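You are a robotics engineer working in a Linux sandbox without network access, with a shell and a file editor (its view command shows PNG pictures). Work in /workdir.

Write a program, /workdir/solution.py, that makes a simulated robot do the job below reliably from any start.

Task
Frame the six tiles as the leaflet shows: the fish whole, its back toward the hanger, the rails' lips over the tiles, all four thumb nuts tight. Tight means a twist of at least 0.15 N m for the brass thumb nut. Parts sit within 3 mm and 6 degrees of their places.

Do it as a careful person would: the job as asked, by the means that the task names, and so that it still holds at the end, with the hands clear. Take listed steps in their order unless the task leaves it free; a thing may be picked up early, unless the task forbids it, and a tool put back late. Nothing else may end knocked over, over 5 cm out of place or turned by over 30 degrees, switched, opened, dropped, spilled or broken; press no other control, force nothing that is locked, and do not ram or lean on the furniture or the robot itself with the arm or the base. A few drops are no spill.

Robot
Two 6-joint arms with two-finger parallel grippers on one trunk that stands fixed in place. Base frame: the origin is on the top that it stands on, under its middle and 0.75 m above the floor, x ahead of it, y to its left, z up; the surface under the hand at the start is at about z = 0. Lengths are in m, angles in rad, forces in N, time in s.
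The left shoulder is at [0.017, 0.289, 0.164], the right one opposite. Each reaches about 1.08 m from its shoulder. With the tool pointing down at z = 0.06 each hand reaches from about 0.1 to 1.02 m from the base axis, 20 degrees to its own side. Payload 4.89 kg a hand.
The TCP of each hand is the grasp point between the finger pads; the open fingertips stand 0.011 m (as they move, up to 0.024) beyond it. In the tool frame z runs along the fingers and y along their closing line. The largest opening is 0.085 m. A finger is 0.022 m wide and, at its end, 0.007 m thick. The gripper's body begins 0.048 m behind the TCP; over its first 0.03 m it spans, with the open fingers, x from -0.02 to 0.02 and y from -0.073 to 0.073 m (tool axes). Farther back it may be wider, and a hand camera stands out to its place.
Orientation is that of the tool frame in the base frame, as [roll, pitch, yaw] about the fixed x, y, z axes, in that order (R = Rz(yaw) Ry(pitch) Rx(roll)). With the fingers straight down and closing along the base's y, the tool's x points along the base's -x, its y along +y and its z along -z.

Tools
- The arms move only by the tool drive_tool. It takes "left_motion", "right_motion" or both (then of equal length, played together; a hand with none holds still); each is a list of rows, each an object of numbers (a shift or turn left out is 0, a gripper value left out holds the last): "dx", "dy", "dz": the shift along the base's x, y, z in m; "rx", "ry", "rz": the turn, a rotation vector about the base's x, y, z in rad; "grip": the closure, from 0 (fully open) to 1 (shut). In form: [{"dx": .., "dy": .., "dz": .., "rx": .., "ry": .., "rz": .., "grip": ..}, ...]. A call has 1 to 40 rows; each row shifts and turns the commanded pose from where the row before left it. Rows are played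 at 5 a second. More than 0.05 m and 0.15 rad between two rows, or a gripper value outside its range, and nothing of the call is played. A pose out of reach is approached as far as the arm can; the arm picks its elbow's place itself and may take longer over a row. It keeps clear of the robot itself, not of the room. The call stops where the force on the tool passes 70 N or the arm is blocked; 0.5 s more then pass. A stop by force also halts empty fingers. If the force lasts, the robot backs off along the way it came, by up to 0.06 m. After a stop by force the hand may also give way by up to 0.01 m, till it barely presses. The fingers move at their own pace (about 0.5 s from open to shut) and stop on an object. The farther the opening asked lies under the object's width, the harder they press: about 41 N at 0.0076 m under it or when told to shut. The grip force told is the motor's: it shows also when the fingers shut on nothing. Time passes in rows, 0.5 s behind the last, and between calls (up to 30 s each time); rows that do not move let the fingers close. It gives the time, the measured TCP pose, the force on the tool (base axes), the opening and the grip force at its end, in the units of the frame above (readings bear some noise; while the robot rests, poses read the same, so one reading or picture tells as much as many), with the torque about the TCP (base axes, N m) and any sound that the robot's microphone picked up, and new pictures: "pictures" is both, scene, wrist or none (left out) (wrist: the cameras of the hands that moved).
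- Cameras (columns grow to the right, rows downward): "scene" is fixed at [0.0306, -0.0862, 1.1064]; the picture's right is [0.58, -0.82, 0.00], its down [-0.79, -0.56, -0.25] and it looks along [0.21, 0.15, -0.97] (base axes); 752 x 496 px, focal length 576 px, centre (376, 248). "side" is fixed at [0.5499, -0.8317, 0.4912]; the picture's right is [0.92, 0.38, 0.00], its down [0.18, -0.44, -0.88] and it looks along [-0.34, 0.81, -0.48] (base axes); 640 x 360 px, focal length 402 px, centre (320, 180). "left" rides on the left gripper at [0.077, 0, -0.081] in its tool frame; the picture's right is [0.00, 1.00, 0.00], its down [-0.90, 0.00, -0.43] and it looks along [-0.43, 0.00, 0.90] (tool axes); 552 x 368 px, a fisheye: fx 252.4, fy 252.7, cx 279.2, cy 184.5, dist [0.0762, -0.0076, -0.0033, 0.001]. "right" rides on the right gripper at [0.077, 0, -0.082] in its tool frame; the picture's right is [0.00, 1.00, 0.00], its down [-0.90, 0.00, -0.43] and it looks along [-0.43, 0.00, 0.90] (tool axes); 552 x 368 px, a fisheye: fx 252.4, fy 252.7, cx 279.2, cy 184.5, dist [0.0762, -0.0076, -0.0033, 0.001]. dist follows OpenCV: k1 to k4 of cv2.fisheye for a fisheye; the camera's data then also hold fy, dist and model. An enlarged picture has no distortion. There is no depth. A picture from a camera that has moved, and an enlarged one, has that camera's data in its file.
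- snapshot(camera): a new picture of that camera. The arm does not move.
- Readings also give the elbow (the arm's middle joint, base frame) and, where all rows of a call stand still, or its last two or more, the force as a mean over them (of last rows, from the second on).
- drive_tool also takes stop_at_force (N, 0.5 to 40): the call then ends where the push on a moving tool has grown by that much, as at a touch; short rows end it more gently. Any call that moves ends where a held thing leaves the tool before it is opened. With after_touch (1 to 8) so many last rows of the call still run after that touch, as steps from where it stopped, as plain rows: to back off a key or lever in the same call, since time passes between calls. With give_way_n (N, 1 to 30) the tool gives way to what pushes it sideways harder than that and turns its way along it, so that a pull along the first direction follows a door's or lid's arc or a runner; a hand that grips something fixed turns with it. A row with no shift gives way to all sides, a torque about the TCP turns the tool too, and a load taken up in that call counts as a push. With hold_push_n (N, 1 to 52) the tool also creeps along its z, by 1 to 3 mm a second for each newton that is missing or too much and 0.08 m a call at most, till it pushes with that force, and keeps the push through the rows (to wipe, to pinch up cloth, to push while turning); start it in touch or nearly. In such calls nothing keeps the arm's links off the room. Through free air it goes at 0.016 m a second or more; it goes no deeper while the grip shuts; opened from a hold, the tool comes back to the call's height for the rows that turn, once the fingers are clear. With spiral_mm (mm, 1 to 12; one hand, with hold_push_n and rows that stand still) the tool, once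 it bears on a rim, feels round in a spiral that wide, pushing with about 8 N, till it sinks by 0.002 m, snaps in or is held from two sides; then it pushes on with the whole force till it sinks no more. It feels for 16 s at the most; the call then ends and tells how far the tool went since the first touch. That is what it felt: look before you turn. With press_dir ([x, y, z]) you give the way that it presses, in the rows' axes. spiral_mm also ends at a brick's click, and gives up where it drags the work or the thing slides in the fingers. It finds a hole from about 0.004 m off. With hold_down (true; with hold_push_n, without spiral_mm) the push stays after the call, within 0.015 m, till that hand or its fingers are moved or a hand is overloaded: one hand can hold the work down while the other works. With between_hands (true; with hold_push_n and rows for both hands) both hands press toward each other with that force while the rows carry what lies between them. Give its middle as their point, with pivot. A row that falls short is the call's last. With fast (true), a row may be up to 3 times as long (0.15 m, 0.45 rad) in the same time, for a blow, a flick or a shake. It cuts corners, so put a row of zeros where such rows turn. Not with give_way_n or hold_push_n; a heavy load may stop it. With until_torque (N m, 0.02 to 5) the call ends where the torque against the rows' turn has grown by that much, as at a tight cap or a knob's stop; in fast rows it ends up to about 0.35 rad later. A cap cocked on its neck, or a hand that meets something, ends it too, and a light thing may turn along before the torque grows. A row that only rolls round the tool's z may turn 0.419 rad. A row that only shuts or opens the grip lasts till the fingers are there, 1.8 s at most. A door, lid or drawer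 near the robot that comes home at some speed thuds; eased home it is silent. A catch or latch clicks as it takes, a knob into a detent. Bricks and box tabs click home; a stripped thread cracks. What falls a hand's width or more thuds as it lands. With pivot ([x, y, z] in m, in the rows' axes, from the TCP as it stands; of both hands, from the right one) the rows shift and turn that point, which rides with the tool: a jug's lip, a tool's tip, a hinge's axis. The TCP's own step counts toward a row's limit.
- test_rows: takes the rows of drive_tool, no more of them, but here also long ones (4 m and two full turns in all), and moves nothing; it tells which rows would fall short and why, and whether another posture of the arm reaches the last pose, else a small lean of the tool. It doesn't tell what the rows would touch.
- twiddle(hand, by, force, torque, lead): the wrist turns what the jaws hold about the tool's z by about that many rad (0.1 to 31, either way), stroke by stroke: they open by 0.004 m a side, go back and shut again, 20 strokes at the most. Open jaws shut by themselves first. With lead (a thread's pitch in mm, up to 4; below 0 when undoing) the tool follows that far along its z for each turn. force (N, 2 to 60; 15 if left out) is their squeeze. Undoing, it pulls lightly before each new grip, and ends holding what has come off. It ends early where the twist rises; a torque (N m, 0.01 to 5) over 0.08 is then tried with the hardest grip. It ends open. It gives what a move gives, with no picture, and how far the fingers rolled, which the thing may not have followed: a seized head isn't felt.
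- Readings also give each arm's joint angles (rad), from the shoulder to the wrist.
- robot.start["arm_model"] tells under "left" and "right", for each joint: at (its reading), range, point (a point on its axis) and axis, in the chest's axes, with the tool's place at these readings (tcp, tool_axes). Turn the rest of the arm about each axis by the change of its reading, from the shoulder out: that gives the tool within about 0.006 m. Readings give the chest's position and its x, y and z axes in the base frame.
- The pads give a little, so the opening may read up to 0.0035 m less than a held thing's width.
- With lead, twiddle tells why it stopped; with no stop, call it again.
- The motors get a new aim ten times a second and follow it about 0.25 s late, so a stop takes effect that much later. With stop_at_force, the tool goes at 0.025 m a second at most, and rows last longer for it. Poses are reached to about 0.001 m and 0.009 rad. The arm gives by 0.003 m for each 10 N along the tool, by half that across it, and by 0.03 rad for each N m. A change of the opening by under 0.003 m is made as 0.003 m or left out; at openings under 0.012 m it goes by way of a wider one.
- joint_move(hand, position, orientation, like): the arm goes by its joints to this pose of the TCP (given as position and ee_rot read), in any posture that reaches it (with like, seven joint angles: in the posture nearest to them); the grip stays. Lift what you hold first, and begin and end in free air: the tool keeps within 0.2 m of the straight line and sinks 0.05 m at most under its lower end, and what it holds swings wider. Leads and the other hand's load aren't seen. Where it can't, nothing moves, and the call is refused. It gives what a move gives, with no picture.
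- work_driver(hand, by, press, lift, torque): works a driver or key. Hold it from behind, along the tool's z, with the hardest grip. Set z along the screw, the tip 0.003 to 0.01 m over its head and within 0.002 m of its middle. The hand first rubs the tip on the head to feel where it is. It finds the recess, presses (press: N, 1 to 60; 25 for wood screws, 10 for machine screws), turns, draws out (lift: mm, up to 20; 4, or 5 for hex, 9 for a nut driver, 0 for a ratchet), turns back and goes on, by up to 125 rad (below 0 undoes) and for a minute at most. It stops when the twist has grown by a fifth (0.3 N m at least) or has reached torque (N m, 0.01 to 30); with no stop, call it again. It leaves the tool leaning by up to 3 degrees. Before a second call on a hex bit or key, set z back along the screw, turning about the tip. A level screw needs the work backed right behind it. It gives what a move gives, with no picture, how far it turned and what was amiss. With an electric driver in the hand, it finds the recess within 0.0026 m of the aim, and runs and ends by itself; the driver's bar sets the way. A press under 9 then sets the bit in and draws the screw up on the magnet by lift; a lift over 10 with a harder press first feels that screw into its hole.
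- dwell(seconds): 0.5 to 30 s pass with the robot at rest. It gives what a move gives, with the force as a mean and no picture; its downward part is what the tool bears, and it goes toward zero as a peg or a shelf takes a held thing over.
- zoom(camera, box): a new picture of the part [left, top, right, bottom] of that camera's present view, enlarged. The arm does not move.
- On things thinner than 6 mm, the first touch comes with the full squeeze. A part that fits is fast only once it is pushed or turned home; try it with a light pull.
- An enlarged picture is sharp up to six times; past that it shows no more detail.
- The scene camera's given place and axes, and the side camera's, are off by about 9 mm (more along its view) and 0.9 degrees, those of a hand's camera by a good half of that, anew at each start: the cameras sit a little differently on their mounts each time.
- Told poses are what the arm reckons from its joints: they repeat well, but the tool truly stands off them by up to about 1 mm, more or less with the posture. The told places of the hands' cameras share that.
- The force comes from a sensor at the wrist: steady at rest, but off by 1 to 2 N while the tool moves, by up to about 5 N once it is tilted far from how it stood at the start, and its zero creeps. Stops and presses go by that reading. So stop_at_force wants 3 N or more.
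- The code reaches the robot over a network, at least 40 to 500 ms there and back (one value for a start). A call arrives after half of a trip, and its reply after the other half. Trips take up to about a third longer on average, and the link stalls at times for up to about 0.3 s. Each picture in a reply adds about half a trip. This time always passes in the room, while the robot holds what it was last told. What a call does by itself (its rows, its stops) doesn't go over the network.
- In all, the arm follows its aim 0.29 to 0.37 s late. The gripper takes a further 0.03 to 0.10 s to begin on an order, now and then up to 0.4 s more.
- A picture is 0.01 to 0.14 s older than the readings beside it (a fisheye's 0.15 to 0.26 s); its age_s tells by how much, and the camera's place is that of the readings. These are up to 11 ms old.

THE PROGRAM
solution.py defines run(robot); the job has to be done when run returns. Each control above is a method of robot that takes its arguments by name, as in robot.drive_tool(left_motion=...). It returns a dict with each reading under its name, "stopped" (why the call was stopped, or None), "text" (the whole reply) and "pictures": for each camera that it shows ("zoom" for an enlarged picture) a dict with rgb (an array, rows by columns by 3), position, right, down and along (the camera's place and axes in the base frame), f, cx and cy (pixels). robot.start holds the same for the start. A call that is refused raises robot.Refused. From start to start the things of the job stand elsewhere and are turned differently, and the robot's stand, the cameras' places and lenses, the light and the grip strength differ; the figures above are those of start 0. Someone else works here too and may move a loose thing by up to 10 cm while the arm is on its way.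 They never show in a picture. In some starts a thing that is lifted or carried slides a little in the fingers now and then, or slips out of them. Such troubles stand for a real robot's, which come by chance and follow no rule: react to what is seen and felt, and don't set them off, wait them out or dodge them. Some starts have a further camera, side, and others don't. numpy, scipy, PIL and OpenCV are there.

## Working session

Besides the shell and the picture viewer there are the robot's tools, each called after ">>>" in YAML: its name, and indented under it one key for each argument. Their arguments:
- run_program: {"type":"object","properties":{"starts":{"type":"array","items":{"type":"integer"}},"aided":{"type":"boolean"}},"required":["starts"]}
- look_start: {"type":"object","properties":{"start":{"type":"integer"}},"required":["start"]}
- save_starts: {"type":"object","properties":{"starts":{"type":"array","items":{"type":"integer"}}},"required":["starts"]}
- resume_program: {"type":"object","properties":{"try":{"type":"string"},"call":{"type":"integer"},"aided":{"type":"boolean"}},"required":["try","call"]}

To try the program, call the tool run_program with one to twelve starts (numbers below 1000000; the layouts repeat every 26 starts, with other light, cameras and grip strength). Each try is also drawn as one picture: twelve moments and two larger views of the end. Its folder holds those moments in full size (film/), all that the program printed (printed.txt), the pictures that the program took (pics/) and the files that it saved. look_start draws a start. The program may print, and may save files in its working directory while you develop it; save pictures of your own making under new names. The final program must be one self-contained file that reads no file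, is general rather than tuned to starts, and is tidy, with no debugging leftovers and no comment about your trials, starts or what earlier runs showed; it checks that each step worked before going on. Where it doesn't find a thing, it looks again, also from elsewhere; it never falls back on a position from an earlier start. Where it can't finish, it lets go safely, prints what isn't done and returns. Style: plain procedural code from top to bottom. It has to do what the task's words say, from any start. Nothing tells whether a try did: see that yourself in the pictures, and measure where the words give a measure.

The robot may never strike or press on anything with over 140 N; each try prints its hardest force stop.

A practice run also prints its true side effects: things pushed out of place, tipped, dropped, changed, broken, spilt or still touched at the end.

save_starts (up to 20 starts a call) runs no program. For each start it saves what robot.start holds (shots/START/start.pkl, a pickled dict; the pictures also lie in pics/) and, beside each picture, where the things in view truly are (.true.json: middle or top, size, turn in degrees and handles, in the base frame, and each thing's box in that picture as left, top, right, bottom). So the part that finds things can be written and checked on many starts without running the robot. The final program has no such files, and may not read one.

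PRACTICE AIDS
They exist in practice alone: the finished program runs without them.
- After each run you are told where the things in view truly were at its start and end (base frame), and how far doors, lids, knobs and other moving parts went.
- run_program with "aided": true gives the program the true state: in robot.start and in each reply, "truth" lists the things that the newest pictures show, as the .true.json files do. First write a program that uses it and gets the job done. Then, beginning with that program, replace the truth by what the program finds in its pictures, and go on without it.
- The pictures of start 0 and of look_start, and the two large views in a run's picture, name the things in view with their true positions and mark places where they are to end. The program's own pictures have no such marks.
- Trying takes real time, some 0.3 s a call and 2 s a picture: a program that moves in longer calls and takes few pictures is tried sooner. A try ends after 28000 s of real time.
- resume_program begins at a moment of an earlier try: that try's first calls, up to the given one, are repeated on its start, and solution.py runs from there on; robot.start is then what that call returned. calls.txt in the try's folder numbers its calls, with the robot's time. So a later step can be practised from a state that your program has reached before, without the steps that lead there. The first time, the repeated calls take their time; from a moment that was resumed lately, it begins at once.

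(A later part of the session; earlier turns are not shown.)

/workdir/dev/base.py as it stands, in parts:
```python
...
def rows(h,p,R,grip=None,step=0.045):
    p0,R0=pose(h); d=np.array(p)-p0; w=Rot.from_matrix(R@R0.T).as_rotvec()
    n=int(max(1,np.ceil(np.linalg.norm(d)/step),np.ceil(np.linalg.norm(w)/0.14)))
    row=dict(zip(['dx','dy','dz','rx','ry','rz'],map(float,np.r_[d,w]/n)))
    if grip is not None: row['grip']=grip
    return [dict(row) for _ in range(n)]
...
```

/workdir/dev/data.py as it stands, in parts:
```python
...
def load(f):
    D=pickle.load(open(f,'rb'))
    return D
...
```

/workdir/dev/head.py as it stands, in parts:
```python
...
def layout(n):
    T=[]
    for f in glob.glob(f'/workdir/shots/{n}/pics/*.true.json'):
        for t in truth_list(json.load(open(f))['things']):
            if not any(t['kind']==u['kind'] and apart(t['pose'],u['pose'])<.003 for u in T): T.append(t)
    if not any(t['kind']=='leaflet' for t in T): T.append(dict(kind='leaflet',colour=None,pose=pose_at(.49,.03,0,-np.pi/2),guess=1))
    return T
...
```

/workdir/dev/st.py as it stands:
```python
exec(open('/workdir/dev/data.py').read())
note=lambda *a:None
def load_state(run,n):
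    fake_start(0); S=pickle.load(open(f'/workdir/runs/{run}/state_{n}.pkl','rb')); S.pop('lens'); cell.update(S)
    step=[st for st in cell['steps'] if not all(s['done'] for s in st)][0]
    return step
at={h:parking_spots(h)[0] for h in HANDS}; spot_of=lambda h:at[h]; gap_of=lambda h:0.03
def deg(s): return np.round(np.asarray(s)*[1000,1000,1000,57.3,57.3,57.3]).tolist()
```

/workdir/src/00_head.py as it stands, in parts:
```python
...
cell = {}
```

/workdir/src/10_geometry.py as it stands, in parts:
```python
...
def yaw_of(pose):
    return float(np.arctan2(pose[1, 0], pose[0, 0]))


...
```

View /workdir/runs/051_start125/pics/012_scene.png

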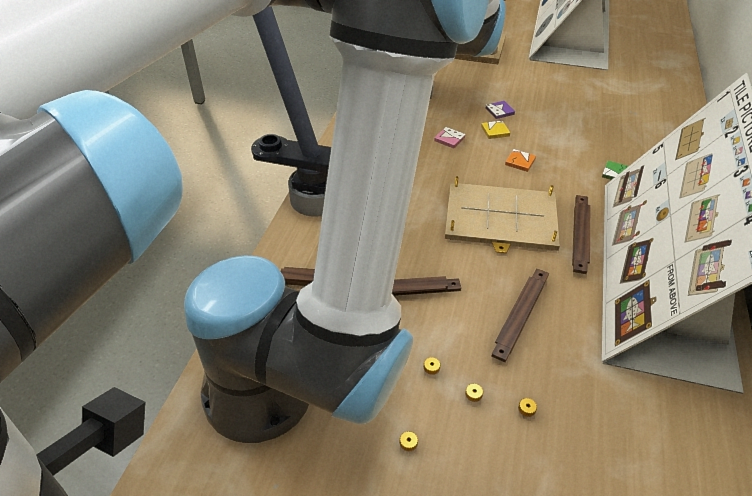

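View /workdir/runs/051_start125/pics/007_scene.png

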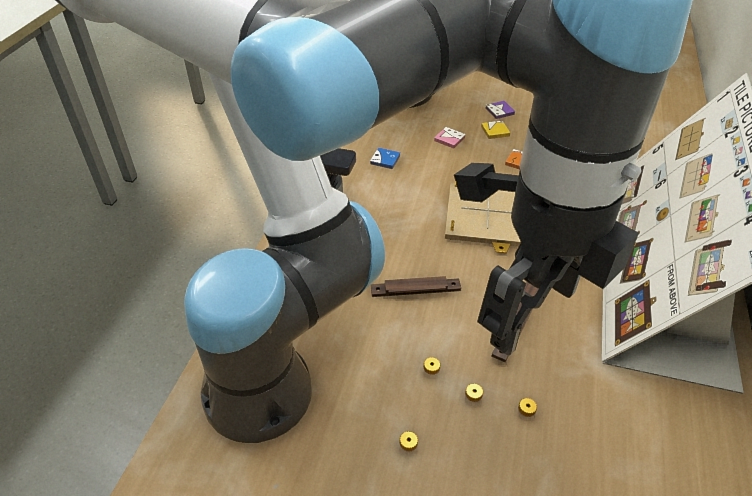

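```bash
cd /workdir; cat > tmp/b1.py <<'E'
exec(open('/workdir/dev/st.py').read())
step=load_state('051_start125',170)
print('leaflet',np.round(cell['leaflet'][:3,3],3),np.degrees(yaw_of(cell['leaflet'])))
for t in layout(21):
    print(t['kind'],t.get('colour'),np.round(t['pose'][:3,3],3),round(np.degrees(yaw_of(t['pose']))))
print(cell.keys())
for p in cell['parts']: print(p['kind'],p.get('colour'),np.round(p['pose'][:3,3],3),{k:v for k,v in p.items() if k not in('pose','kind','colour','shape')})
print(cell['failures'], cell['hands'])
E
python3 tmp/b1.py; cat src/50_plan.py
```

```text
leaflet [0.368 0.144 0.   ] -90.18522089215547
board None [0.342 0.039 0.   ] -173
tile blue [0.093 0.152 0.   ] -95
tile pink [0.206 0.258 0.   ] 160
tile yellow [0.295 0.314 0.   ] -152
tile green [0.545 0.23  0.   ] 169
tile purple [0.294 0.395 0.   ] 128
tile orange [0.358 0.218 0.   ] -13
short rail None [ 0.23  -0.171  0.   ] -159
long rail None [0.482 0.027 0.   ] -89
short rail None [ 0.059 -0.2    0.   ] 10
long rail None [ 0.401 -0.183  0.   ] 76
nut None [ 0.286 -0.316  0.   ] -108
nut None [ 0.352 -0.344  0.   ] -131
nut None [ 0.281 -0.439  0.   ] 6
nut None [ 0.425 -0.348  0.   ] -107
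leaflet None [ 0.522 -0.03   0.   ] -90
dict_keys(['robot', 'reading', 'lens', 'mount', 'correction', 'hands', 'parts', 'board', 'leaflet', 'moving', 'failures', 'steps', 'mislaid', 'mishap', 'shaken', 'attempts', 'searches', 'home'])
long rail None [ 0.399 -0.183  0.   ] {'range': np.float64(0.42513931044578046), 'sure': True}
short rail None [ 0.059 -0.201  0.   ] {'range': np.float64(0.3003002317761386), 'sure': True}
tile purple [0.292 0.394 0.   ] {'range': np.float64(0.3619932117058966), 'sure': True}
tile yellow [0.293 0.314 0.   ] {'range': np.float64(0.3358185055016746), 'sure': True}
tile blue [0.092 0.154 0.   ] {'range': np.float64(0.3058127150987899), 'sure': True}
tile orange [0.355 0.22  0.   ] {'range': np.float64(0.3932639384131808), 'sure': True}
short rail None [ 0.229 -0.171  0.   ] {'range': np.float64(0.32840922410710804), 'sure': True}
nut None [ 0.287 -0.452  0.   ] {'range': np.float64(0.8656017514331842), 'sure': True}
nut None [ 0.286 -0.316  0.   ] {'range': np.float64(0.3466757615783554), 'sure': True}
nut None [ 0.351 -0.344  0.   ] {'range': np.float64(0.32712478165668263), 'sure': True}
nut None [ 0.425 -0.347  0.   ] {'range': np.float64(0.3129535412549327), 'sure': True}
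[] ['left', 'right']

# ---------------------------------------------------------------- keeping clear
# Arms, pole and loads are stood in for by balls: rows of (x, y, z, radius). A load is a shape and its pose in the hand.

def other(hand):
    return HANDS[1 - HANDS.index(hand)]


def chain(a, b, radius, count):
    """Balls along the line from a to b, which may hold many lines."""
    centres = a[..., None, :] + np.linspace(0, 1, count)[:, None] * (b - a)[..., None, :]
    return np.concatenate([centres, np.full((*centres.shape[:-1], 1), radius)], axis=-1)


def up_the_hand(yaw, lean, roll):
    level = np.exp(1j * yaw) * (np.sin(lean) * np.cos(roll) - 1j * np.sin(roll))
    return np.stack([level.real, level.imag, np.cos(lean) * np.cos(roll)], axis=-1)


def polar_of(hand, spots):
    """Spots as (the arm's heading, the wrist's distance from the arm's base, its height, its winding, lean, roll)."""
    yaw, lean, roll = np.moveaxis(spots[..., 3:], -1, 0)
    wrist = spots[..., :3] + HAND_LENGTH * up_the_hand(yaw, lean, roll)
    offset = wrist[..., :2] - ARM_BASE[hand]
    distance = np.maximum(np.linalg.norm(offset, axis=-1), WRIST_ASIDE + MM)
    heading = wrapped(np.arctan2(offset[..., 1], offset[..., 0]) - INWARD[hand] * np.arcsin(WRIST_ASIDE / distance))
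    return np.stack([heading, distance, wrist[..., 2], yaw - heading, lean, roll], axis=-1)


def spots_from_polar(hand, polar):
    heading, distance, z, winding, lean, roll = np.moveaxis(np.asarray(polar, float), -1, 0)
    bearing = heading + INWARD[hand] * np.arcsin(WRIST_ASIDE / distance)
    x, y = ARM_BASE[hand]
    wrist = np.stack([x + distance * np.cos(bearing), y + distance * np.sin(bearing), z], axis=-1)
    tcp = wrist - HAND_LENGTH * up_the_hand(winding + heading, lean, roll)
    return np.concatenate([tcp, np.stack([winding + heading, lean, roll], axis=-1)], axis=-1)


def arm_balls(hand, spots):
    """For each spot the balls of the arm's trunk end (base to elbow) and wrist end, and whether all are in reach."""
    heading, distance, z, winding, lean, roll = polar_of(hand, spots).T
    ahead = np.stack([np.cos(heading), np.sin(heading), 0 * z], axis=1)
    aside = INWARD[hand] * np.stack([-np.sin(heading), np.cos(heading), 0 * z], axis=1)
    up = np.array([0, 0, 1.0])
    tip = np.arctan2(*up_the_hand(winding, lean, roll).T[::2])
    link = np.cos(tip)[:, None] * ahead - np.sin(tip)[:, None] * up
    out, rise = np.sqrt(distance ** 2 - WRIST_ASIDE ** 2) - 0.1 * np.cos(tip), z + 0.1 * np.sin(tip) - 0.164
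    span = np.hypot(out, rise)
    slope = np.arctan2(out, rise) - np.arccos(np.clip((0.425 ** 2 + span ** 2 - 0.392 ** 2) / (0.85 * span), -1, 1))
    hub = np.array([*ARM_BASE[hand], 0.164]) + 0 * ahead
    elbow = hub + 0.425 * (np.sin(slope)[:, None] * ahead + np.cos(slope)[:, None] * up)
    wrist = hub + out[:, None] * ahead + rise[:, None] * up
    trunk_end = [chain(hub - 0.15 * up, hub - 0.13 * up, 0.074, 2), chain(hub - 0.09 * up, hub + 0.015 * up, 0.062, 4),
                 chain(hub + 0.05 * aside, hub + 0.165 * aside, 0.065, 4),
                 chain(hub + 0.138 * aside, elbow + 0.138 * aside, 0.055, 11),
                 chain(elbow + 0.01 * aside, elbow + 0.15 * aside, 0.06, 4)]
    wrist_end = [chain(elbow + 0.007 * aside, wrist + 0.007 * aside, 0.043, 12),
                 chain(wrist - 0.015 * aside, wrist + WRIST_ASIDE * aside, 0.043, 5),
                 chain(wrist + WRIST_ASIDE * aside - 0.025 * link, wrist + WRIST_ASIDE * aside + 0.1 * link, 0.043, 5)]
    reached = (abs(heading) < 2.9) & (abs(winding) < WRIST_RANGE) & (span > 0.16) & (span < 0.795) & (distance > 0.22)
    return np.concatenate(trunk_end, axis=1), np.concatenate(wrist_end, axis=1), bool(reached.all())


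def hand_balls(spots, gap, load=None):
    """For each spot the balls of the gripper, its camera and the load."""
    half, tip = gap / MM / 2, -fingertip_drop(gap) / MM
    balls = [(0, 0, z, 42) for z in (90, 120, 150, 180, 210, 240, 270)]
    balls += [(-80, 0, 97, 22), (-84, 0, 117, 22), (-55, 0, 120, 14), (49, 0, 85, 19), (49, 0, 115, 19)]
    for side in (-1, 1):
        balls += [(x, side * (half + 3.5), tip + 3.5, 3.5) for x in (-8, 0, 8)]
        balls += [(x, side * (half + 5), tip + 12, 5.5) for x in (-6, 6)]
        balls += [(x, side * (half + 8), tip + 23, 8.5) for x in (-4, 4)]
        balls += [(0, side * (half + 9), tip + 36, 14), (0, side * (half * 0.8 + 22), 32, 18),
                  (0, side * (half * 0.3 + 42), 60, 21)]
    balls = np.array(balls, float) * MM
    if load is not None:
        (left, front, _), (right, back, top) = load[0]["outline"]
        radius, middle = 1.2 * top / 2 + 2 * MM, top / 2
        lines = [chain(np.array([left + middle, y, middle]), np.array([right - middle, y, middle]), radius,
                       1 + int((right - left) / 0.022)) for y in (front + middle, back - middle)]
        balls = np.vstack([balls] + [np.c_[moved(load[1], line[:, :3]), line[:, 3]] for line in lines])
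    centres = spots[:, None, :3] + balls[:, :3] @ Rotation.from_euler("ZYX", spots[:, 3:]).inv().as_matrix()
    return np.concatenate([centres, np.broadcast_to(balls[:, 3:], (*centres.shape[:2], 1))], axis=-1)


@cache
def whole_arm(hand, *spot):
    spots = np.array([spot])
    return np.concatenate([*arm_balls(hand, spots)[:2], hand_balls(spots, FULL_GAP)], axis=1)[0]


def between(balls, others):
    """The least gap between two sets of balls."""
    balls = balls.reshape(-1, 4)
    return float((cdist(balls[:, :3], others[:, :3]) - balls[:, 3:] - others[:, 3]).min())


def from_other_arm(hand, balls, idle):
    """The gap to the other arm at its idle spot, or else parked where it leaves most room; ample gaps count alike."""
    gap = -1.0
    for spot in parking_spots(other(hand)) if idle is None else [idle]:
        gap = max(gap, between(balls, whole_arm(other(hand), *spot)) - ARMS_APART)
        if gap > AMPLE:
            return AMPLE
    return gap


def from_things(balls, obstacles):
    """The least gap between balls and obstacles, given as (pose, shape) pairs."""
    balls = balls.reshape(-1, 4)
    return min([1.0] + [float((from_box(moved(inv(pose), balls[:, :3]), box) - balls[:, 3]).min())
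                        for pose, shape in obstacles for box in shape["bulk"]])


def from_leaflet(balls):
    """The least gap to the leaflet's stand, a wedge under the sloping sheet, and to the wall behind it."""
    if cell["leaflet"] is None:
        return 1.0
    balls = balls.reshape(-1, 4)
    x, y, z = moved(inv(cell["leaflet"]), balls[:, :3]).T
    width, depth, height = LEAFLET
    beyond = np.stack([np.abs(x) - width / 2, (z * depth - y * height) / np.hypot(depth, height)])
    beyond[1] = np.maximum(beyond[1], z - height)
    wedge = np.linalg.norm(np.maximum(beyond, 0), axis=0) + np.minimum(beyond.max(axis=0), 0)
    wall = cell["leaflet"][0, 3] + WALL_BEHIND_LEAFLET - balls[:, 0]
    return float((np.minimum(wedge, wall) - balls[:, 3]).min())


def from_outskirts(balls):
    """The least gap to the space just over the bench, and over its far corners and ends, where other things stand."""
    return float(min((from_box(balls[..., :3], box) - balls[..., 3]).min() for box in OUTSKIRTS))


def clearance(hand, spots, gap, load=None, idle=None, travelling=False):
    """How far the arm keeps from the room, itself and the other arm; below 0 if it can't."""
    spots = np.atleast_2d(spots)
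    trunk_end, wrist_end, reached = arm_balls(hand, spots)
    if not reached:
        return -1.0
    gripper = hand_balls(spots, gap, load)
    arm = np.concatenate([trunk_end, wrist_end, gripper], axis=1)
    own = np.linalg.norm(gripper[:, :, None, :3] - trunk_end[:, None, :, :3], axis=-1)
    return float(min((own - gripper[:, :, None, 3] - trunk_end[:, None, :, 3]).min(), between(arm, POLE),
                     from_leaflet(arm), from_other_arm(hand, arm, idle), from_outskirts(wrist_end),
                     from_outskirts(gripper) + 0.015 if travelling else 1.0))


def aloft(spot, gap, load=None):
    """The spot drawn back to the lowest height at which the hand may travel there."""
    for z in TRAVEL_HEIGHTS:
        raised = at_height(spot, max(z, spot[2]))
        if from_outskirts(hand_balls(raised[None], gap, load)) > 0:
            break
    return raised


def leg(hand, start, end, swung):
    """Closely spaced spots from start to end, in a straight line or swung round the arm's base."""
    a, b = (polar_of(hand, start), polar_of(hand, end)) if swung else (start, end)
    length = np.linalg.norm((b - a)[:3] * ([max(a[1], b[1]), 1, 1] if swung else 1))
    count = int(np.ceil(max(length / 0.04, np.abs(end - start)[3:].sum() / 0.125, 1)))
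    line = a + np.linspace(0, 1, count + 1)[1:, None] * (b - a)
    return spots_from_polar(hand, line) if swung else line


def find_path(hand, start, goal, gap, load=None, idle=None):
    """Spots that lead from start to goal with room to spare, or None. A cramped start is left the roomiest way."""
    def room(spots):
        return clearance(hand, spots, gap, load, idle, travelling=True)

    if room(goal) < 0:
        return None
    generator = np.random.default_rng(0)
    routes = [[goal]] + [[via, goal] for via in parking_spots(hand)[:3] if load is None]
    routes += [[np.array([*goal[:2], start[2], *goal[3:]]), goal], [np.array([*start[:2], goal[2], *start[3:]]), goal]]
    for _ in range(120):
        vias = []
        for share in np.sort(generator.uniform(-0.2, 1.2, generator.integers(1, 3))):
            via = start + np.clip(share + [0, 0, 0, *generator.normal(0, 0.5, 3)], 0, 1) * (goal - start)
            via[:2] += generator.normal(0, 0.1, 2)
            via[2] = generator.choice([via[2], via[2] + 0.04, max(start[2], goal[2]), via[2] + 0.12 * (load is None)])
            vias.append(via)
        routes.append(vias + [goal])
    weights = SPOT_SCALE * [1, 1, 2, 1, 1, 1]
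    routes.sort(key=lambda route: np.linalg.norm(np.diff([start, *route], axis=0) * weights, axis=1).sum())
    least = min(room(start), room(goal))
    for need in (min(0.02, least - 0.002), min(0.006, least - 0.003)):
        for route, swung in product(routes, (False, True)):
            path = np.vstack([leg(hand, a, b, swung) for a, b in zip([start, *route], route)])
            if path[:, 2].min() < min(start[2], goal[2]) - 0.003:
                continue
            if room(path[::-4]) >= need and room(path) >= need and room(path[min(2, len(path) - 1):]) >= 0:
                return path
    return None


def path_to(hand, goal, gap, load, idle):
    """A clear path from where the hand is, which first lifts it to the travel height, or None."""
    widest = max(gap, gap_of(hand))
    lifted = aloft(spot_of(hand), widest, load)
    path = find_path(hand, lifted, goal, widest, load, idle)
    return None if path is None else [lifted, *path]


def follow(hand, path, **options):
    """Takes the hand along a path, and tells whether it got to the end."""
    if path is None or move(hand, *path, **options):
        return False
    if 0.003 < spots_apart(spot_of(hand), path[-1]) < 0.04:
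        move(hand, path[-1])
    return spots_apart(spot_of(hand), path[-1]) < 0.004


@cache
def parking_spots(hand):
    """Spots where an idle arm may wait, turned outward by these angles, the handiest first."""
    return [spots_from_polar(hand, [-INWARD[hand] * np.radians(angle), distance, PARKING_HEIGHT + HAND_LENGTH, 0, 0, 0])
            for angle, distance in ((65, 0.36), (100, 0.36), (30, 0.33), (130, 0.33), (160, 0.3), (-30, 0.3))]


def park(hand, spot):
    if np.allclose(spot_of(hand), spot, atol=0.01):
        return True
    return follow(hand, path_to(hand, spot, 0, None, spot_of(other(hand))))


def idle_places(hand, spots, gap, load=None):
    """Where the other arm may wait while this one is at these spots: its present spot first, if that will do."""
    places = [spot_of(other(hand))] + parking_spots(other(hand))
    rooms = [clearance(hand, spots, gap, load, place) for place in places]
    return [places[number] for number in np.argsort(-np.round(rooms, 3), kind="stable") if rooms[number] > 0.001]


def travel(hand, goal, gap, load=None, later=()):
    """Takes the hand to the goal, and tells whether it got there. An empty hand takes on the gap on its way.

    The other arm is first moved to where it leaves room, for the spots that come later as well if it can.
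    """
    places = idle_places(hand, np.array([goal, *later]), gap, load) or idle_places(hand, goal[None], gap, load)
    for place in places[:3]:
        path = path_to(hand, goal, gap, load, place)
        if path is None:
            continue
        if park(other(hand), place):
            return follow(hand, path, pace=CARRYING_PACE) if load else follow(hand, path, gap=gap)
        if load is None and park(hand, parking_spots(hand)[0]) and park(other(hand), place):
            return follow(hand, path_to(hand, goal, gap, None, place), gap=gap)
    return False


def windings(hand, pose):
    """The spots for this pose of the hand, one for each way the wrist can be wound."""
    spots = [spot_for(pose, yaw_of(pose) + turns * 2 * np.pi) for turns in (-1, 0, 1)]
    return [spot for spot in spots if abs(polar_of(hand, spot)[3]) < WRIST_RANGE]
```

```bash
cd /workdir; cat src/00_head.py | sed -n 1,92p; grep -n "def seen" -A22 src/*.py; grep -n "def look" -B22 -A40 src/40_motion.py
```

```text
"""Frames six picture tiles on their backboard: tiles, short rails, long rails, then the thumb nuts."""

from functools import cache
from itertools import islice, product

import cv2
import numpy as np
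from numpy.linalg import inv
from scipy import fft
from scipy.ndimage import gaussian_filter1d
from scipy.optimize import least_squares
from scipy.spatial.distance import cdist
from scipy.spatial.transform import Rotation

MM = 0.001
HANDS = ("left", "right")
STUDS = [(x * 87.1 * MM, y * 61.6 * MM) for x, y in ((1, 1), (-1, -1), (1, -1), (-1, 1))]
BOARD_TOP = 14 * MM
FRAME_TOP = 29 * MM
PIXEL_CENTRE = 0.5
FISHEYE_RIM = 1.1
EDGE_NOISE = 0.5
REACHES = (1.5, 1.0, 0.6, 0.4)
WIDE_REACHES = (4.0, 2.5) + REACHES
SCENE_ERROR = 0.03
DRAWN_BACK = 0.38
FULL_GAP = 85.2 * MM
AIM_STEP = np.repeat([MM, np.radians(0.5)], 3)
FAR_AWAY = np.array([[1, 0, 0, -9], [0, 1, 0, 0], [0, 0, 1, 0], [0, 0, 0, 1.0]])
SPOT_SCALE = np.repeat([1, 0.2], 3)
TOOL_TO_HAND = np.diag([-1.0, 1.0, -1.0])

ARM_BASE = {"left": np.array([0.06, 0.42]), "right": np.array([0.06, -0.42])}
INWARD = {"left": -1, "right": 1}
HAND_LENGTH = 0.242
WRIST_ASIDE = 0.134
WRIST_RANGE = 2.9
ARMS_APART = 0.025
AMPLE = 0.025
POLE = np.array([(0, 0, z, 0.053) for z in (0.0, 0.02, 0.04)] + [(0, 0, 0.075, 0.037)]
                + [(x, y, 0.0975, 0.015) for x in np.arange(-0.056, 0.065, 0.015) for y in (-0.015, 0, 0.015)]
                + [(0.015 - 0.24 * z, 0, z, 0.025) for z in np.arange(0.11, 0.8, 0.025)])
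LEAFLET = (0.42, 0.145, 0.265)
PALLOR = (-4, 0, 4)
WALL_BEHIND_LEAFLET = 0.19
OUTSKIRTS = [np.sort(np.array([(x, side * y, -1), (2, side * 2, z)]), axis=0)
             for x, y, z in ((0.5, 0.42, 0.08), (-0.2, 0.59, 0.1), (0.2, 0.6, 0.28), (-2, 0, 0.046))
             for side in (-1, 1)]
TRAVEL_HEIGHTS = (0.085, 0.105, 0.125, 0.15)
FREE_PACE = 0.045
CARRYING_PACE = 0.03
TURNING_PACE = 0.14
BUMP = 10
PARKING_HEIGHT = 0.33
TILE_PITCH = 51 * MM
TILE_PLACES = {"pink": (0, 1), "blue": (-1, 1), "yellow": (1, 1),
               "purple": (0, -1), "green": (-1, -1), "orange": (1, -1)}

# For each kind: the grip's offset across the part, the width gripped, the fingertips' height and the hand's turns.
GRIPS = {"tile": (0, 48 * MM, 4.5 * MM, 4), "short rail": (2.1 * MM, 25.8 * MM, 10 * MM, 2),
         "long rail": (2.1 * MM, 25.8 * MM, 10 * MM, 2), "nut": (0, 24 * MM, 5 * MM, 18)}
HOVER = {"tile": 13 * MM, "short rail": 30 * MM, "long rail": 26 * MM, "nut": 28 * MM}
SLIDES = [[0] * 6] + [[26 * MM * tip, 0, -3 * MM, 0, tip, 0] for tip in (0, -0.09, 0.09)]
SLIGHT_TILT = np.radians(2)
DITHERS = np.array([(0, 0), (1, 0), (-1, 0), (0, 1), (0, -1)]) * MM
RUBBING = [(radius * np.cos(turn), radius * np.sin(turn))
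           for radius in (1.3 * MM, 2 * MM) for turn in np.arange(12) * np.pi / 6] + [(0, 0)]
SHUT_FINGERS = np.array([11, 9.8]) * MM
THREAD_PITCH = 1 * MM
LONGEST_RUN = 50
TIGHT = 0.17
AMPLY_TIGHT = 0.23
TIGHTENING_STEP = np.radians(4)
BOARD_SPREADS = [2 * MM, 2 * MM, MM, 0.003, 0.003, 0.02]
HANDIEST_PLACE = (0.3, 0)
TOW = 42 * MM
DRIFT = 4 * MM
STUD_GAP = 18 * MM
STAND_OFF = 9 * MM
OFF_THE_RIBS = 1.5 * MM
RIB_PLAY = 0.8 * MM
GRIP_PLAY = 10 * MM
LEANS = np.radians([0, 15, -15, 30, -30, 50, -45])
RAIL_SLIDES = np.array([0, -22, 22, -40, 40]) * MM
LAYING_TILTS = np.radians(list(product(range(-45, 56, 5), range(-55, 56, 5))))
STEEPEST_GRIP = 0.72
MEETING_PLACES = [(x, y) for x in (0.3, 0.24, 0.36) for y in (0, 0.08, -0.08, 0.16, -0.16, 0.24, -0.24)]
WIDEST_MEETING = np.radians(130)
MEETING_RUN_UP = 0.1
STROKES = np.radians([140, 100, 70, 45])

# The leaflet's picture, in mm from its middle with the tiles pushed together, and its colours.
src/30_fit.py:72:def seen(view, points, blockers=()):
src/30_fit.py-73-    return (in_picture(view, project(view, points))
src/30_fit.py-74-            & ~hidden(points, view["pose"][:3, 3], view["blockers"] + list(blockers)))
src/30_fit.py-75-
src/30_fit.py-76-
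src/30_fit.py-77-# ---------------------------------------------------------------- fitting a shape's edges to pictures
src/30_fit.py-78-
src/30_fit.py-79-def points_along(lines, rings, thinning=1):
src/30_fit.py-80-    """Points on rings and on lines, given as (start, end, spacing, whether a rib); their directions; which are ribs."""
src/30_fit.py-81-    points, directions, ribs = [], [], []
src/30_fit.py-82-    for a, b, spacing, rib in lines:
src/30_fit.py-83-        length = np.linalg.norm(b - a)
src/30_fit.py-84-        count = max(2 // thinning, 1, int(length / spacing))
src/30_fit.py-85-        points.append(a + np.outer((np.arange(count) + 0.5) / count, b - a))
src/30_fit.py-86-        directions.append(np.tile((b - a) / length, (count, 1)))
src/30_fit.py-87-        ribs.append(np.full(count, rib))
src/30_fit.py-88-    for x, y, z, radius, count in rings:
src/30_fit.py-89-        spokes = circle(1, count // thinning)
src/30_fit.py-90-        points.append(radius * spokes + [x, y, z])
src/30_fit.py-91-        directions.append(spokes[:, [1, 0, 2]] * [-1, 1, 1])
src/30_fit.py-92-        ribs.append(np.zeros(len(spokes), bool))
src/30_fit.py-93-    return np.vstack(points), np.vstack(directions), np.concatenate(ribs)
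src/30_fit.py-94-
121-    """The box around these points in the camera's present picture."""
122-    lens = dict(cell["lens"][camera])
123-    if camera in HANDS:
124-        lens["pose"] = hand_pose(camera) @ cell["mount"][camera]
125-    lens["pose"] = lens["pose"] @ cell["correction"][camera]
126-    uv = project(lens, points)
127-    size = np.array(lens["rgb"].shape[1::-1])
128-    low = np.clip(uv.min(axis=0) - 4, 0, size - 30)
129-    high = np.clip(uv.max(axis=0) + 4, low + 30, size)
130-    return [int(n) for n in (*low, *high)]
131-
132-
133-def view_from(camera, picture, load):
134-    if camera not in HANDS:
135-        return make_view(picture, cell["correction"][camera])
136-    hand = camera_pose(picture) @ inv(cell["mount"][camera])
137-    blockers = [(hand, gripper_shape(gap_of(camera)))] + ([(hand @ load[1], load[0])] if load else [])
138-    view = make_view(picture, cell["correction"][camera], blockers)
139-    view["hand"] = hand
140-    return view
141-
142-
143:def look(camera, points=None, load=None):
144-    """A new view, once the arms are at rest: enlarged on these points, or else the whole picture."""
145-    if cell["moving"]:
146-        call("dwell", seconds=0.5)
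147-    if points is None:
148-        return view_from(camera, call("snapshot", camera=camera)["pictures"][camera], load)
149-    return view_from(camera, call("zoom", camera=camera, box=framing(camera, points))["pictures"]["zoom"], load)
150-
151-
152-def begin(robot):
153-    cell.clear()
154-    cell.update(robot=robot, reading=robot.start, lens={}, mount={}, correction={}, hands=[], parts=[], board=None,
155-                leaflet=None, moving=False, failures=[], steps=leaflet_steps(), mislaid=None, mishap=False,
156-                shaken=False, attempts=0, searches=0)
157-    for camera, picture in robot.start["pictures"].items():
158-        cell["lens"][camera] = make_view(picture, np.eye(4))
159-        cell["correction"][camera] = np.eye(4)
160-    for hand in HANDS:
161-        cell["mount"][hand] = inv(hand_pose(hand)) @ cell["lens"][hand]["pose"]
```

```bash
cd /workdir; cat dev/data.py; ls shots | wc -l; ls runs | wc -l; du -sh runs; df -h . | tail -1; nproc
```

```text
exec(open('/workdir/dev/head.py').read())
FILES=[f for f in sorted(glob.glob('/workdir/runs/010_start*/D.pkl')+glob.glob('/workdir/runs/016_start*/D.pkl')) if '010_start4' not in f]
def load(f):
    D=pickle.load(open(f,'rb'))
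    return D
def lit(v):
    v['log']=np.log(v['rgb'].astype(np.float32)+25); return v
def name(f): return f.split('/')[-2]
def run_views(run):
    D=pickle.load(open(f'/workdir/runs/{run}/D.pkl','rb'))
    return D
def V(v):
    v=dict(v); v['rgb']=cv2.imdecode(v['jpg'],1); v['blockers']=list(v['blockers']); return lit(v)
def state(v):
    cell['steps']=leaflet_steps(); cell['board']=v['board']
    for st in cell['steps']:
        for s in st: s['filled']=s['name'] in v['filled']
def drop_sets(runs=None):
    out=[]
    for f in sorted(glob.glob('/workdir/runs/*/D.pkl')):
        run=name(f)
        if run<'024' or (runs and not any(run.startswith(r) for r in runs)): continue
        last=None
        for v in pickle.load(open(f,'rb')):
            if 'drop' in v:
                if last is None or not np.array_equal(last,v['place']): out.append((run,[]))
                out[-1][1].append(v); last=v['place']
    return out
def true_of(v):
    kind,col=v['drop']; key={'tile':f'{col} picture tile','nut':'brass thumb nut'}.get(kind) or kind.replace(' ',' frame ')
    T=[t for t in v['truth'] if t['name']==key]
    return min(T,key=lambda t:np.linalg.norm(t['centre'][:2]-v['place'][:2,3])) if T else None
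26
171
14G	runs
/dev/vda        252G   16G   66G  19% /
2
```

```bash
cd /workdir; cat > tmp/b2.py <<'E'
import json,glob,numpy as np
from PIL import Image
seen=set(); rows=[]
for d in sorted(glob.glob('runs/*_start*')):
    n=int(d.split('start')[-1])
    if n in seen: continue
    try:
        L=json.load(open(d+'/pics/000_left.json')); S=json.load(open(d+'/pics/000_scene.json'))
    except Exception as e: continue
    seen.add(n)
    rows.append((n,L,S,Image.open(d+'/pics/000_left.png').size,Image.open(d+'/pics/000_scene.png').size))
print(rows[0][1].keys())
import collections
print(collections.Counter((r[1].get('model'),r[3]) for r in rows))
f=np.array([r[1]['f'] for r in rows]); print(len(rows),np.percentile(f,[0,10,50,90,100]))
for r in rows[-40:]:
    print(r[0],r[1].get('model'),r[3],round(r[1]['f']),np.round(r[1]['position'],2),np.round(r[1]['along'],2),'|',r[4],round(r[2]['f']),np.round(r[2]['position'],2),np.round(r[2]['along'],2))
E
python3 tmp/b2.py; grep -n "^BENCH\|^STEEPEST_SLANT\|^GRAIN" src/*.py; cat src/60_survey.py | sed -n 1,140p
```

```text
dict_keys(['position', 'right', 'down', 'along', 'f', 'cx', 'cy', 'fy', 'dist', 'model', 'age_s'])
Counter({('fisheye', (552, 368)): 119})
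119 [252.4 252.4 252.4 252.4 252.4]
92 fisheye (552, 368) 252 [0.48 0.04 0.36] [ 0.43 -0.   -0.9 ] | (752, 496) 524 [ 0.08 -0.07  1.08] [ 0.18  0.04 -0.98]
93 fisheye (552, 368) 252 [0.39 0.09 0.43] [ 0.43  0.   -0.9 ] | (752, 496) 632 [-0.12  0.18  1.43] [ 0.28 -0.1  -0.95]
94 fisheye (552, 368) 252 [0.42 0.34 0.42] [ 0.43 -0.   -0.9 ] | (752, 496) 561 [0.07 0.3  1.05] [ 0.12 -0.25 -0.96]
95 fisheye (552, 368) 252 [0.46 0.17 0.41] [ 0.43  0.   -0.9 ] | (752, 496) 576 [-0.18  0.14  1.46] [ 0.29 -0.1  -0.95]
100 fisheye (552, 368) 252 [0.48 0.01 0.42] [ 0.43 -0.   -0.9 ] | (752, 496) 568 [-0.08 -0.06  1.02] [ 0.36 -0.07 -0.93]
101 fisheye (552, 368) 252 [0.54 0.21 0.37] [ 0.43  0.   -0.9 ] | (752, 496) 503 [ 0.51 -0.21  1.11] [-0.24  0.22 -0.94]
102 fisheye (552, 368) 252 [0.28 0.7  0.34] [ 0.43  0.   -0.9 ] | (752, 496) 562 [0.52 0.26 1.15] [-0.28 -0.09 -0.96]
103 fisheye (552, 368) 252 [0.49 0.34 0.38] [ 0.43 -0.   -0.9 ] | (752, 496) 460 [0.05 0.07 1.1 ] [ 0.17  0.01 -0.98]
104 fisheye (552, 368) 252 [0.48 0.1  0.41] [ 0.43  0.   -0.9 ] | (752, 496) 526 [ 0.08 -0.15  1.11] [ 0.15  0.17 -0.97]
105 fisheye (552, 368) 252 [0.57 0.45 0.37] [ 0.43  0.   -0.9 ] | (752, 496) 426 [0.32 0.   1.13] [-0.01  0.12 -0.99]
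106 fisheye (552, 368) 252 [0.51 0.28 0.4 ] [ 0.43 -0.   -0.9 ] | (752, 496) 532 [-0.06 -0.04  1.08] [ 0.36  0.07 -0.93]
107 fisheye (552, 368) 252 [0.53 0.43 0.42] [ 0.43  0.   -0.9 ] | (752, 496) 359 [-0.09  0.01  0.83] [ 0.43  0.04 -0.9 ]
96 fisheye (552, 368) 252 [0.45 0.2  0.43] [ 0.43  0.   -0.9 ] | (752, 496) 377 [-0.09  0.    0.83] [ 0.46  0.01 -0.89]
97 fisheye (552, 368) 252 [0.52 0.38 0.32] [ 0.43  0.   -0.9 ] | (752, 496) 500 [0.05 0.05 1.08] [ 0.18 -0.03 -0.98]
98 fisheye (552, 368) 252 [0.46 0.18 0.42] [ 0.43 -0.   -0.9 ] | (752, 496) 466 [ 0.04 -0.01  1.11] [ 0.27 -0.11 -0.96]
99 fisheye (552, 368) 252 [0.56 0.34 0.35] [ 0.43  0.   -0.9 ] | (752, 496) 483 [0.27 0.05 1.17] [ 0.05 -0.09 -0.99]
108 fisheye (552, 368) 252 [0.41 0.27 0.36] [ 0.43 -0.   -0.9 ] | (752, 496) 472 [0.09 0.02 1.08] [ 0.12  0.01 -0.99]
109 fisheye (552, 368) 252 [0.46 0.16 0.42] [ 0.43  0.   -0.9 ] | (752, 496) 514 [ 0.16 -0.08  1.17] [ 0.16  0.07 -0.98]
110 fisheye (552, 368) 252 [0.5  0.17 0.43] [ 0.43 -0.   -0.9 ] | (752, 496) 568 [ 0.56 -0.09  1.11] [-0.32  0.03 -0.95]
111 fisheye (552, 368) 252 [0.51 0.21 0.39] [ 0.43  0.   -0.9 ] | (752, 496) 281 [-0.1   0.    0.83] [ 0.36  0.01 -0.93]
112 fisheye (552, 368) 252 [ 0.48 -0.02  0.39] [ 0.43  0.   -0.9 ] | (752, 496) 565 [ 0.06 -0.13  1.13] [ 0.16  0.1  -0.98]
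113 fisheye (552, 368) 252 [0.48 0.02 0.43] [ 0.43  0.   -0.9 ] | (752, 496) 600 [ 0.42 -0.25  1.17] [-0.08  0.18 -0.98]
114 fisheye (552, 368) 252 [0.53 0.14 0.33] [ 0.43 -0.   -0.9 ] | (752, 496) 507 [ 0.41 -0.35  1.08] [-0.13  0.26 -0.96]
115 fisheye (552, 368) 252 [0.54 0.27 0.41] [ 0.43  0.   -0.9 ] | (752, 496) 425 [ 0.07 -0.06  1.12] [ 0.17  0.   -0.98]
116 fisheye (552, 368) 252 [0.55 0.28 0.39] [ 0.43 -0.   -0.9 ] | (752, 496) 533 [ 0.05 -0.03  1.06] [ 0.3   0.03 -0.95]
117 fisheye (552, 368) 252 [0.47 0.11 0.42] [ 0.43  0.   -0.9 ] | (752, 496) 427 [0.19 0.12 1.2 ] [ 0.04 -0.18 -0.98]
118 fisheye (552, 368) 252 [0.56 0.1  0.36] [ 0.43 -0.   -0.9 ] | (752, 496) 472 [ 0.37 -0.17  1.15] [-0.13  0.16 -0.98]
119 fisheye (552, 368) 252 [0.55 0.16 0.34] [ 0.43  0.   -0.9 ] | (752, 496) 445 [ 0.04 -0.18  1.07] [ 0.21  0.17 -0.96]
120 fisheye (552, 368) 252 [0.46 0.39 0.38] [ 0.43  0.   -0.9 ] | (752, 496) 563 [0.21 0.13 1.1 ] [ 0.06 -0.09 -0.99]
121 fisheye (552, 368) 252 [0.48 0.07 0.38] [ 0.43  0.   -0.9 ] | (752, 496) 644 [ 0.04 -0.16  1.14] [ 0.22  0.2  -0.95]
122 fisheye (552, 368) 252 [0.45 0.18 0.35] [ 0.43 -0.   -0.9 ] | (752, 496) 381 [-0.1  -0.    0.83] [ 0.4  -0.   -0.92]
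123 fisheye (552, 368) 252 [0.5  0.39 0.32] [ 0.43  0.   -0.9 ] | (752, 496) 626 [-0.15 -0.13  1.37] [ 0.32  0.11 -0.94]
124 fisheye (552, 368) 252 [0.53 0.16 0.38] [ 0.43 -0.   -0.9 ] | (752, 496) 459 [0.06 0.01 1.15] [ 0.24 -0.13 -0.96]
125 fisheye (552, 368) 252 [0.61 0.36 0.34] [ 0.43 -0.   -0.9 ] | (752, 496) 618 [ 0.35 -0.84  0.76] [-0.18  0.69 -0.7 ]
126 fisheye (552, 368) 252 [0.4  0.   0.35] [ 0.43  0.   -0.9 ] | (752, 496) 534 [-0.    0.14  1.06] [ 0.33 -0.24 -0.91]
127 fisheye (552, 368) 252 [0.44 0.21 0.42] [ 0.43 -0.   -0.9 ] | (752, 496) 595 [-0.09 -0.08  1.1 ] [ 0.41 -0.01 -0.91]
128 fisheye (552, 368) 252 [0.28 0.7  0.4 ] [ 0.43 -0.   -0.9 ] | (752, 496) 557 [0.49 0.25 1.16] [-0.28 -0.02 -0.96]
129 fisheye (552, 368) 252 [0.43 0.34 0.36] [ 0.43  0.   -0.9 ] | (752, 496) 467 [-0.03 -0.02  1.07] [ 0.23  0.04 -0.97]
130 fisheye (552, 368) 252 [0.47 0.14 0.42] [ 0.43  0.   -0.9 ] | (752, 496) 442 [ 0.06 -0.05  1.15] [ 0.22  0.02 -0.98]
131 fisheye (552, 368) 252 [0.48 0.53 0.35] [ 0.43 -0.   -0.9 ] | (752, 496) 485 [ 0.04 -0.17  1.07] [ 0.27  0.33 -0.91]
src/00_head.py:106:BENCH = np.array([(-0.07, -0.58), (0.62, 0.58)])
src/00_head.py:107:GRAIN = 2 * MM
src/00_head.py:108:STEEPEST_SLANT = np.radians(52)

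# ---------------------------------------------------------------- keeping track of the loose parts
# A part is a dict of its kind, colour and pose, the distance from which it was seen, and whether it is sure
# to lie the right way up.

def footprint(kind, pose, margin=0.0):
    """Balls along a part that lies at this pose, as wide as it is and a margin wider."""
    (left, front, _), (right, back, _) = SHAPES[kind]["outline"]
    radius = (back - front) / 2
    ends = moved(pose, [(left + radius, front + radius, 0), (right - radius, front + radius, 0)])
    return chain(*ends, radius + margin, 1 + int((right - left) / 0.02))


def lies_flat(part):
    return part["pose"][2, 3] == 0 and part["pose"][2, 2] == 1


def solids(parts):
    return [(part["pose"], SHAPES[part["kind"]]) for part in parts]


def find_parts(view, kinds):
    """The parts of these kinds that a view shows lying on the bench."""
    plan = from_above(view, BENCH, 12 * MM)
    if plan is None:
        return []
    field, eye, found = edge_field(*plan[1:]), view["pose"][:3, 3], []
    for kind in kinds:
        least_score, least_likeness = CERTAINTY[kind]
        for score, pose in best_matches(plan[0], field, outline_stencils(kind), 8, 0.02):
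            taken = solids(found) + [(cell["board"], SHAPES["board"])]
            if score < least_score or from_things(footprint(kind, pose, -6 * MM), taken) < 0:
                continue
            behind_leaflet = from_leaflet(chain(pose[:3, 3], eye, 0, 40)) < 0
            if behind_leaflet or hidden(moved(pose, [(0, 0, 12 * MM)]), eye, fitted())[0]:
                continue
            likeness, colour, pose = read_part(view, kind, pose)
            if likeness > least_likeness:
                found.append({"kind": kind, "colour": colour, "pose": levelled(pose, 0),
                              "range": np.linalg.norm(pose[:3, 3] - eye)})
    return found


def alike(a, b):
    return a["kind"] == b["kind"] and a["colour"] == b["colour"]


def candidates(wanted):
    """The loose parts that are like a slot's, or like another part."""
    return [part for part in cell["parts"] if alike(part, wanted)]


def forget(part):
    cell["parts"] = [known for known in cell["parts"] if known is not part]


def take_stock(view, kinds=tuple(KIT)):
    """Brings the list of parts up to date with a view."""
    for part in find_parts(view, kinds):
        same = next((known for known in candidates(part) if apart(known["pose"], part["pose"]) < 0.015), part)
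        if same["range"] > 0.7 * part["range"]:
            same.update(part)
        same.setdefault("sure", not cell["mishap"])
        cell["parts"] = [known for known in cell["parts"] if not (part["colour"] and alike(known, part))
                         and from_things(footprint(part["kind"], part["pose"], -6 * MM), solids([known])) > 0] + [same]


def hand_views(near):
    """The hands' views of the bench from their lookouts, those nearest to a place first if one is given."""
    lookouts = [(hand, x, -INWARD[hand] * y, -INWARD[hand] * yaw) for group in (LOOKOUTS[:5], LOOKOUTS[5:])
                for hand in cell["hands"][::-1] for x, y, yaw in group]
    if near is not None:
        lookouts.sort(key=lambda lookout: apart(pose_at(*lookout[1:3]), near))
    for hand, x, y, yaw in lookouts:
        spots = [spot for turn in FAN for spot in windings(hand, pose_at(x, y, LOOKOUT_HEIGHT, yaw + turn))
                 if clearance(hand, spot, FULL_GAP, travelling=True) > 0.02]
        if spots and travel(hand, spots[0], FULL_GAP):
            yield look(hand)


def viewpoints(place, numbers):
    """Takes a hand, the nearer if it can, to these viewing spots over a place in turn, and gives the hand at each."""
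    for hand, number in product(sorted(cell["hands"], key=lambda hand: apart(hand_pose(hand), place)), numbers):
        spot = viewing_spot(hand, place, number)
        if spot is not None and travel(hand, spot, FULL_GAP):
            yield hand


def close_views(place, reach, numbers):
    """Views of what lies within reach of a place, from these viewing spots."""
    return (look(hand, place[:3, 3] + circle(reach, 8)) for hand in viewpoints(place, numbers))


def insist(hand, measure):
    """Tries a measurement from where the hand is and, while it fails, from a little aside, out of the glare."""
    start, worked = spot_of(hand), measure()
    for spot in (start + spot_at(*moved(pose_at(yaw=start[3]), shift)) for shift in GLANCES):
        if not worked and clearance(hand, spot, gap_of(hand), idle=spot_of(other(hand)), travelling=True) > 0.008:
            move(hand, spot)
            worked = measure()
            move(hand, start)
    return worked


def search(found, near=None):
    """Looks over the bench, from one place after another, until found() says so. Tells whether it did."""
    for views in (hand_views(near), scene_views()):
        for view in views:
            take_stock(view)
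            if found():
                return True
    return False


def kit_complete():
    return all(sum(part["kind"] == kind for part in cell["parts"]) >= count for kind, count in KIT.items())
```

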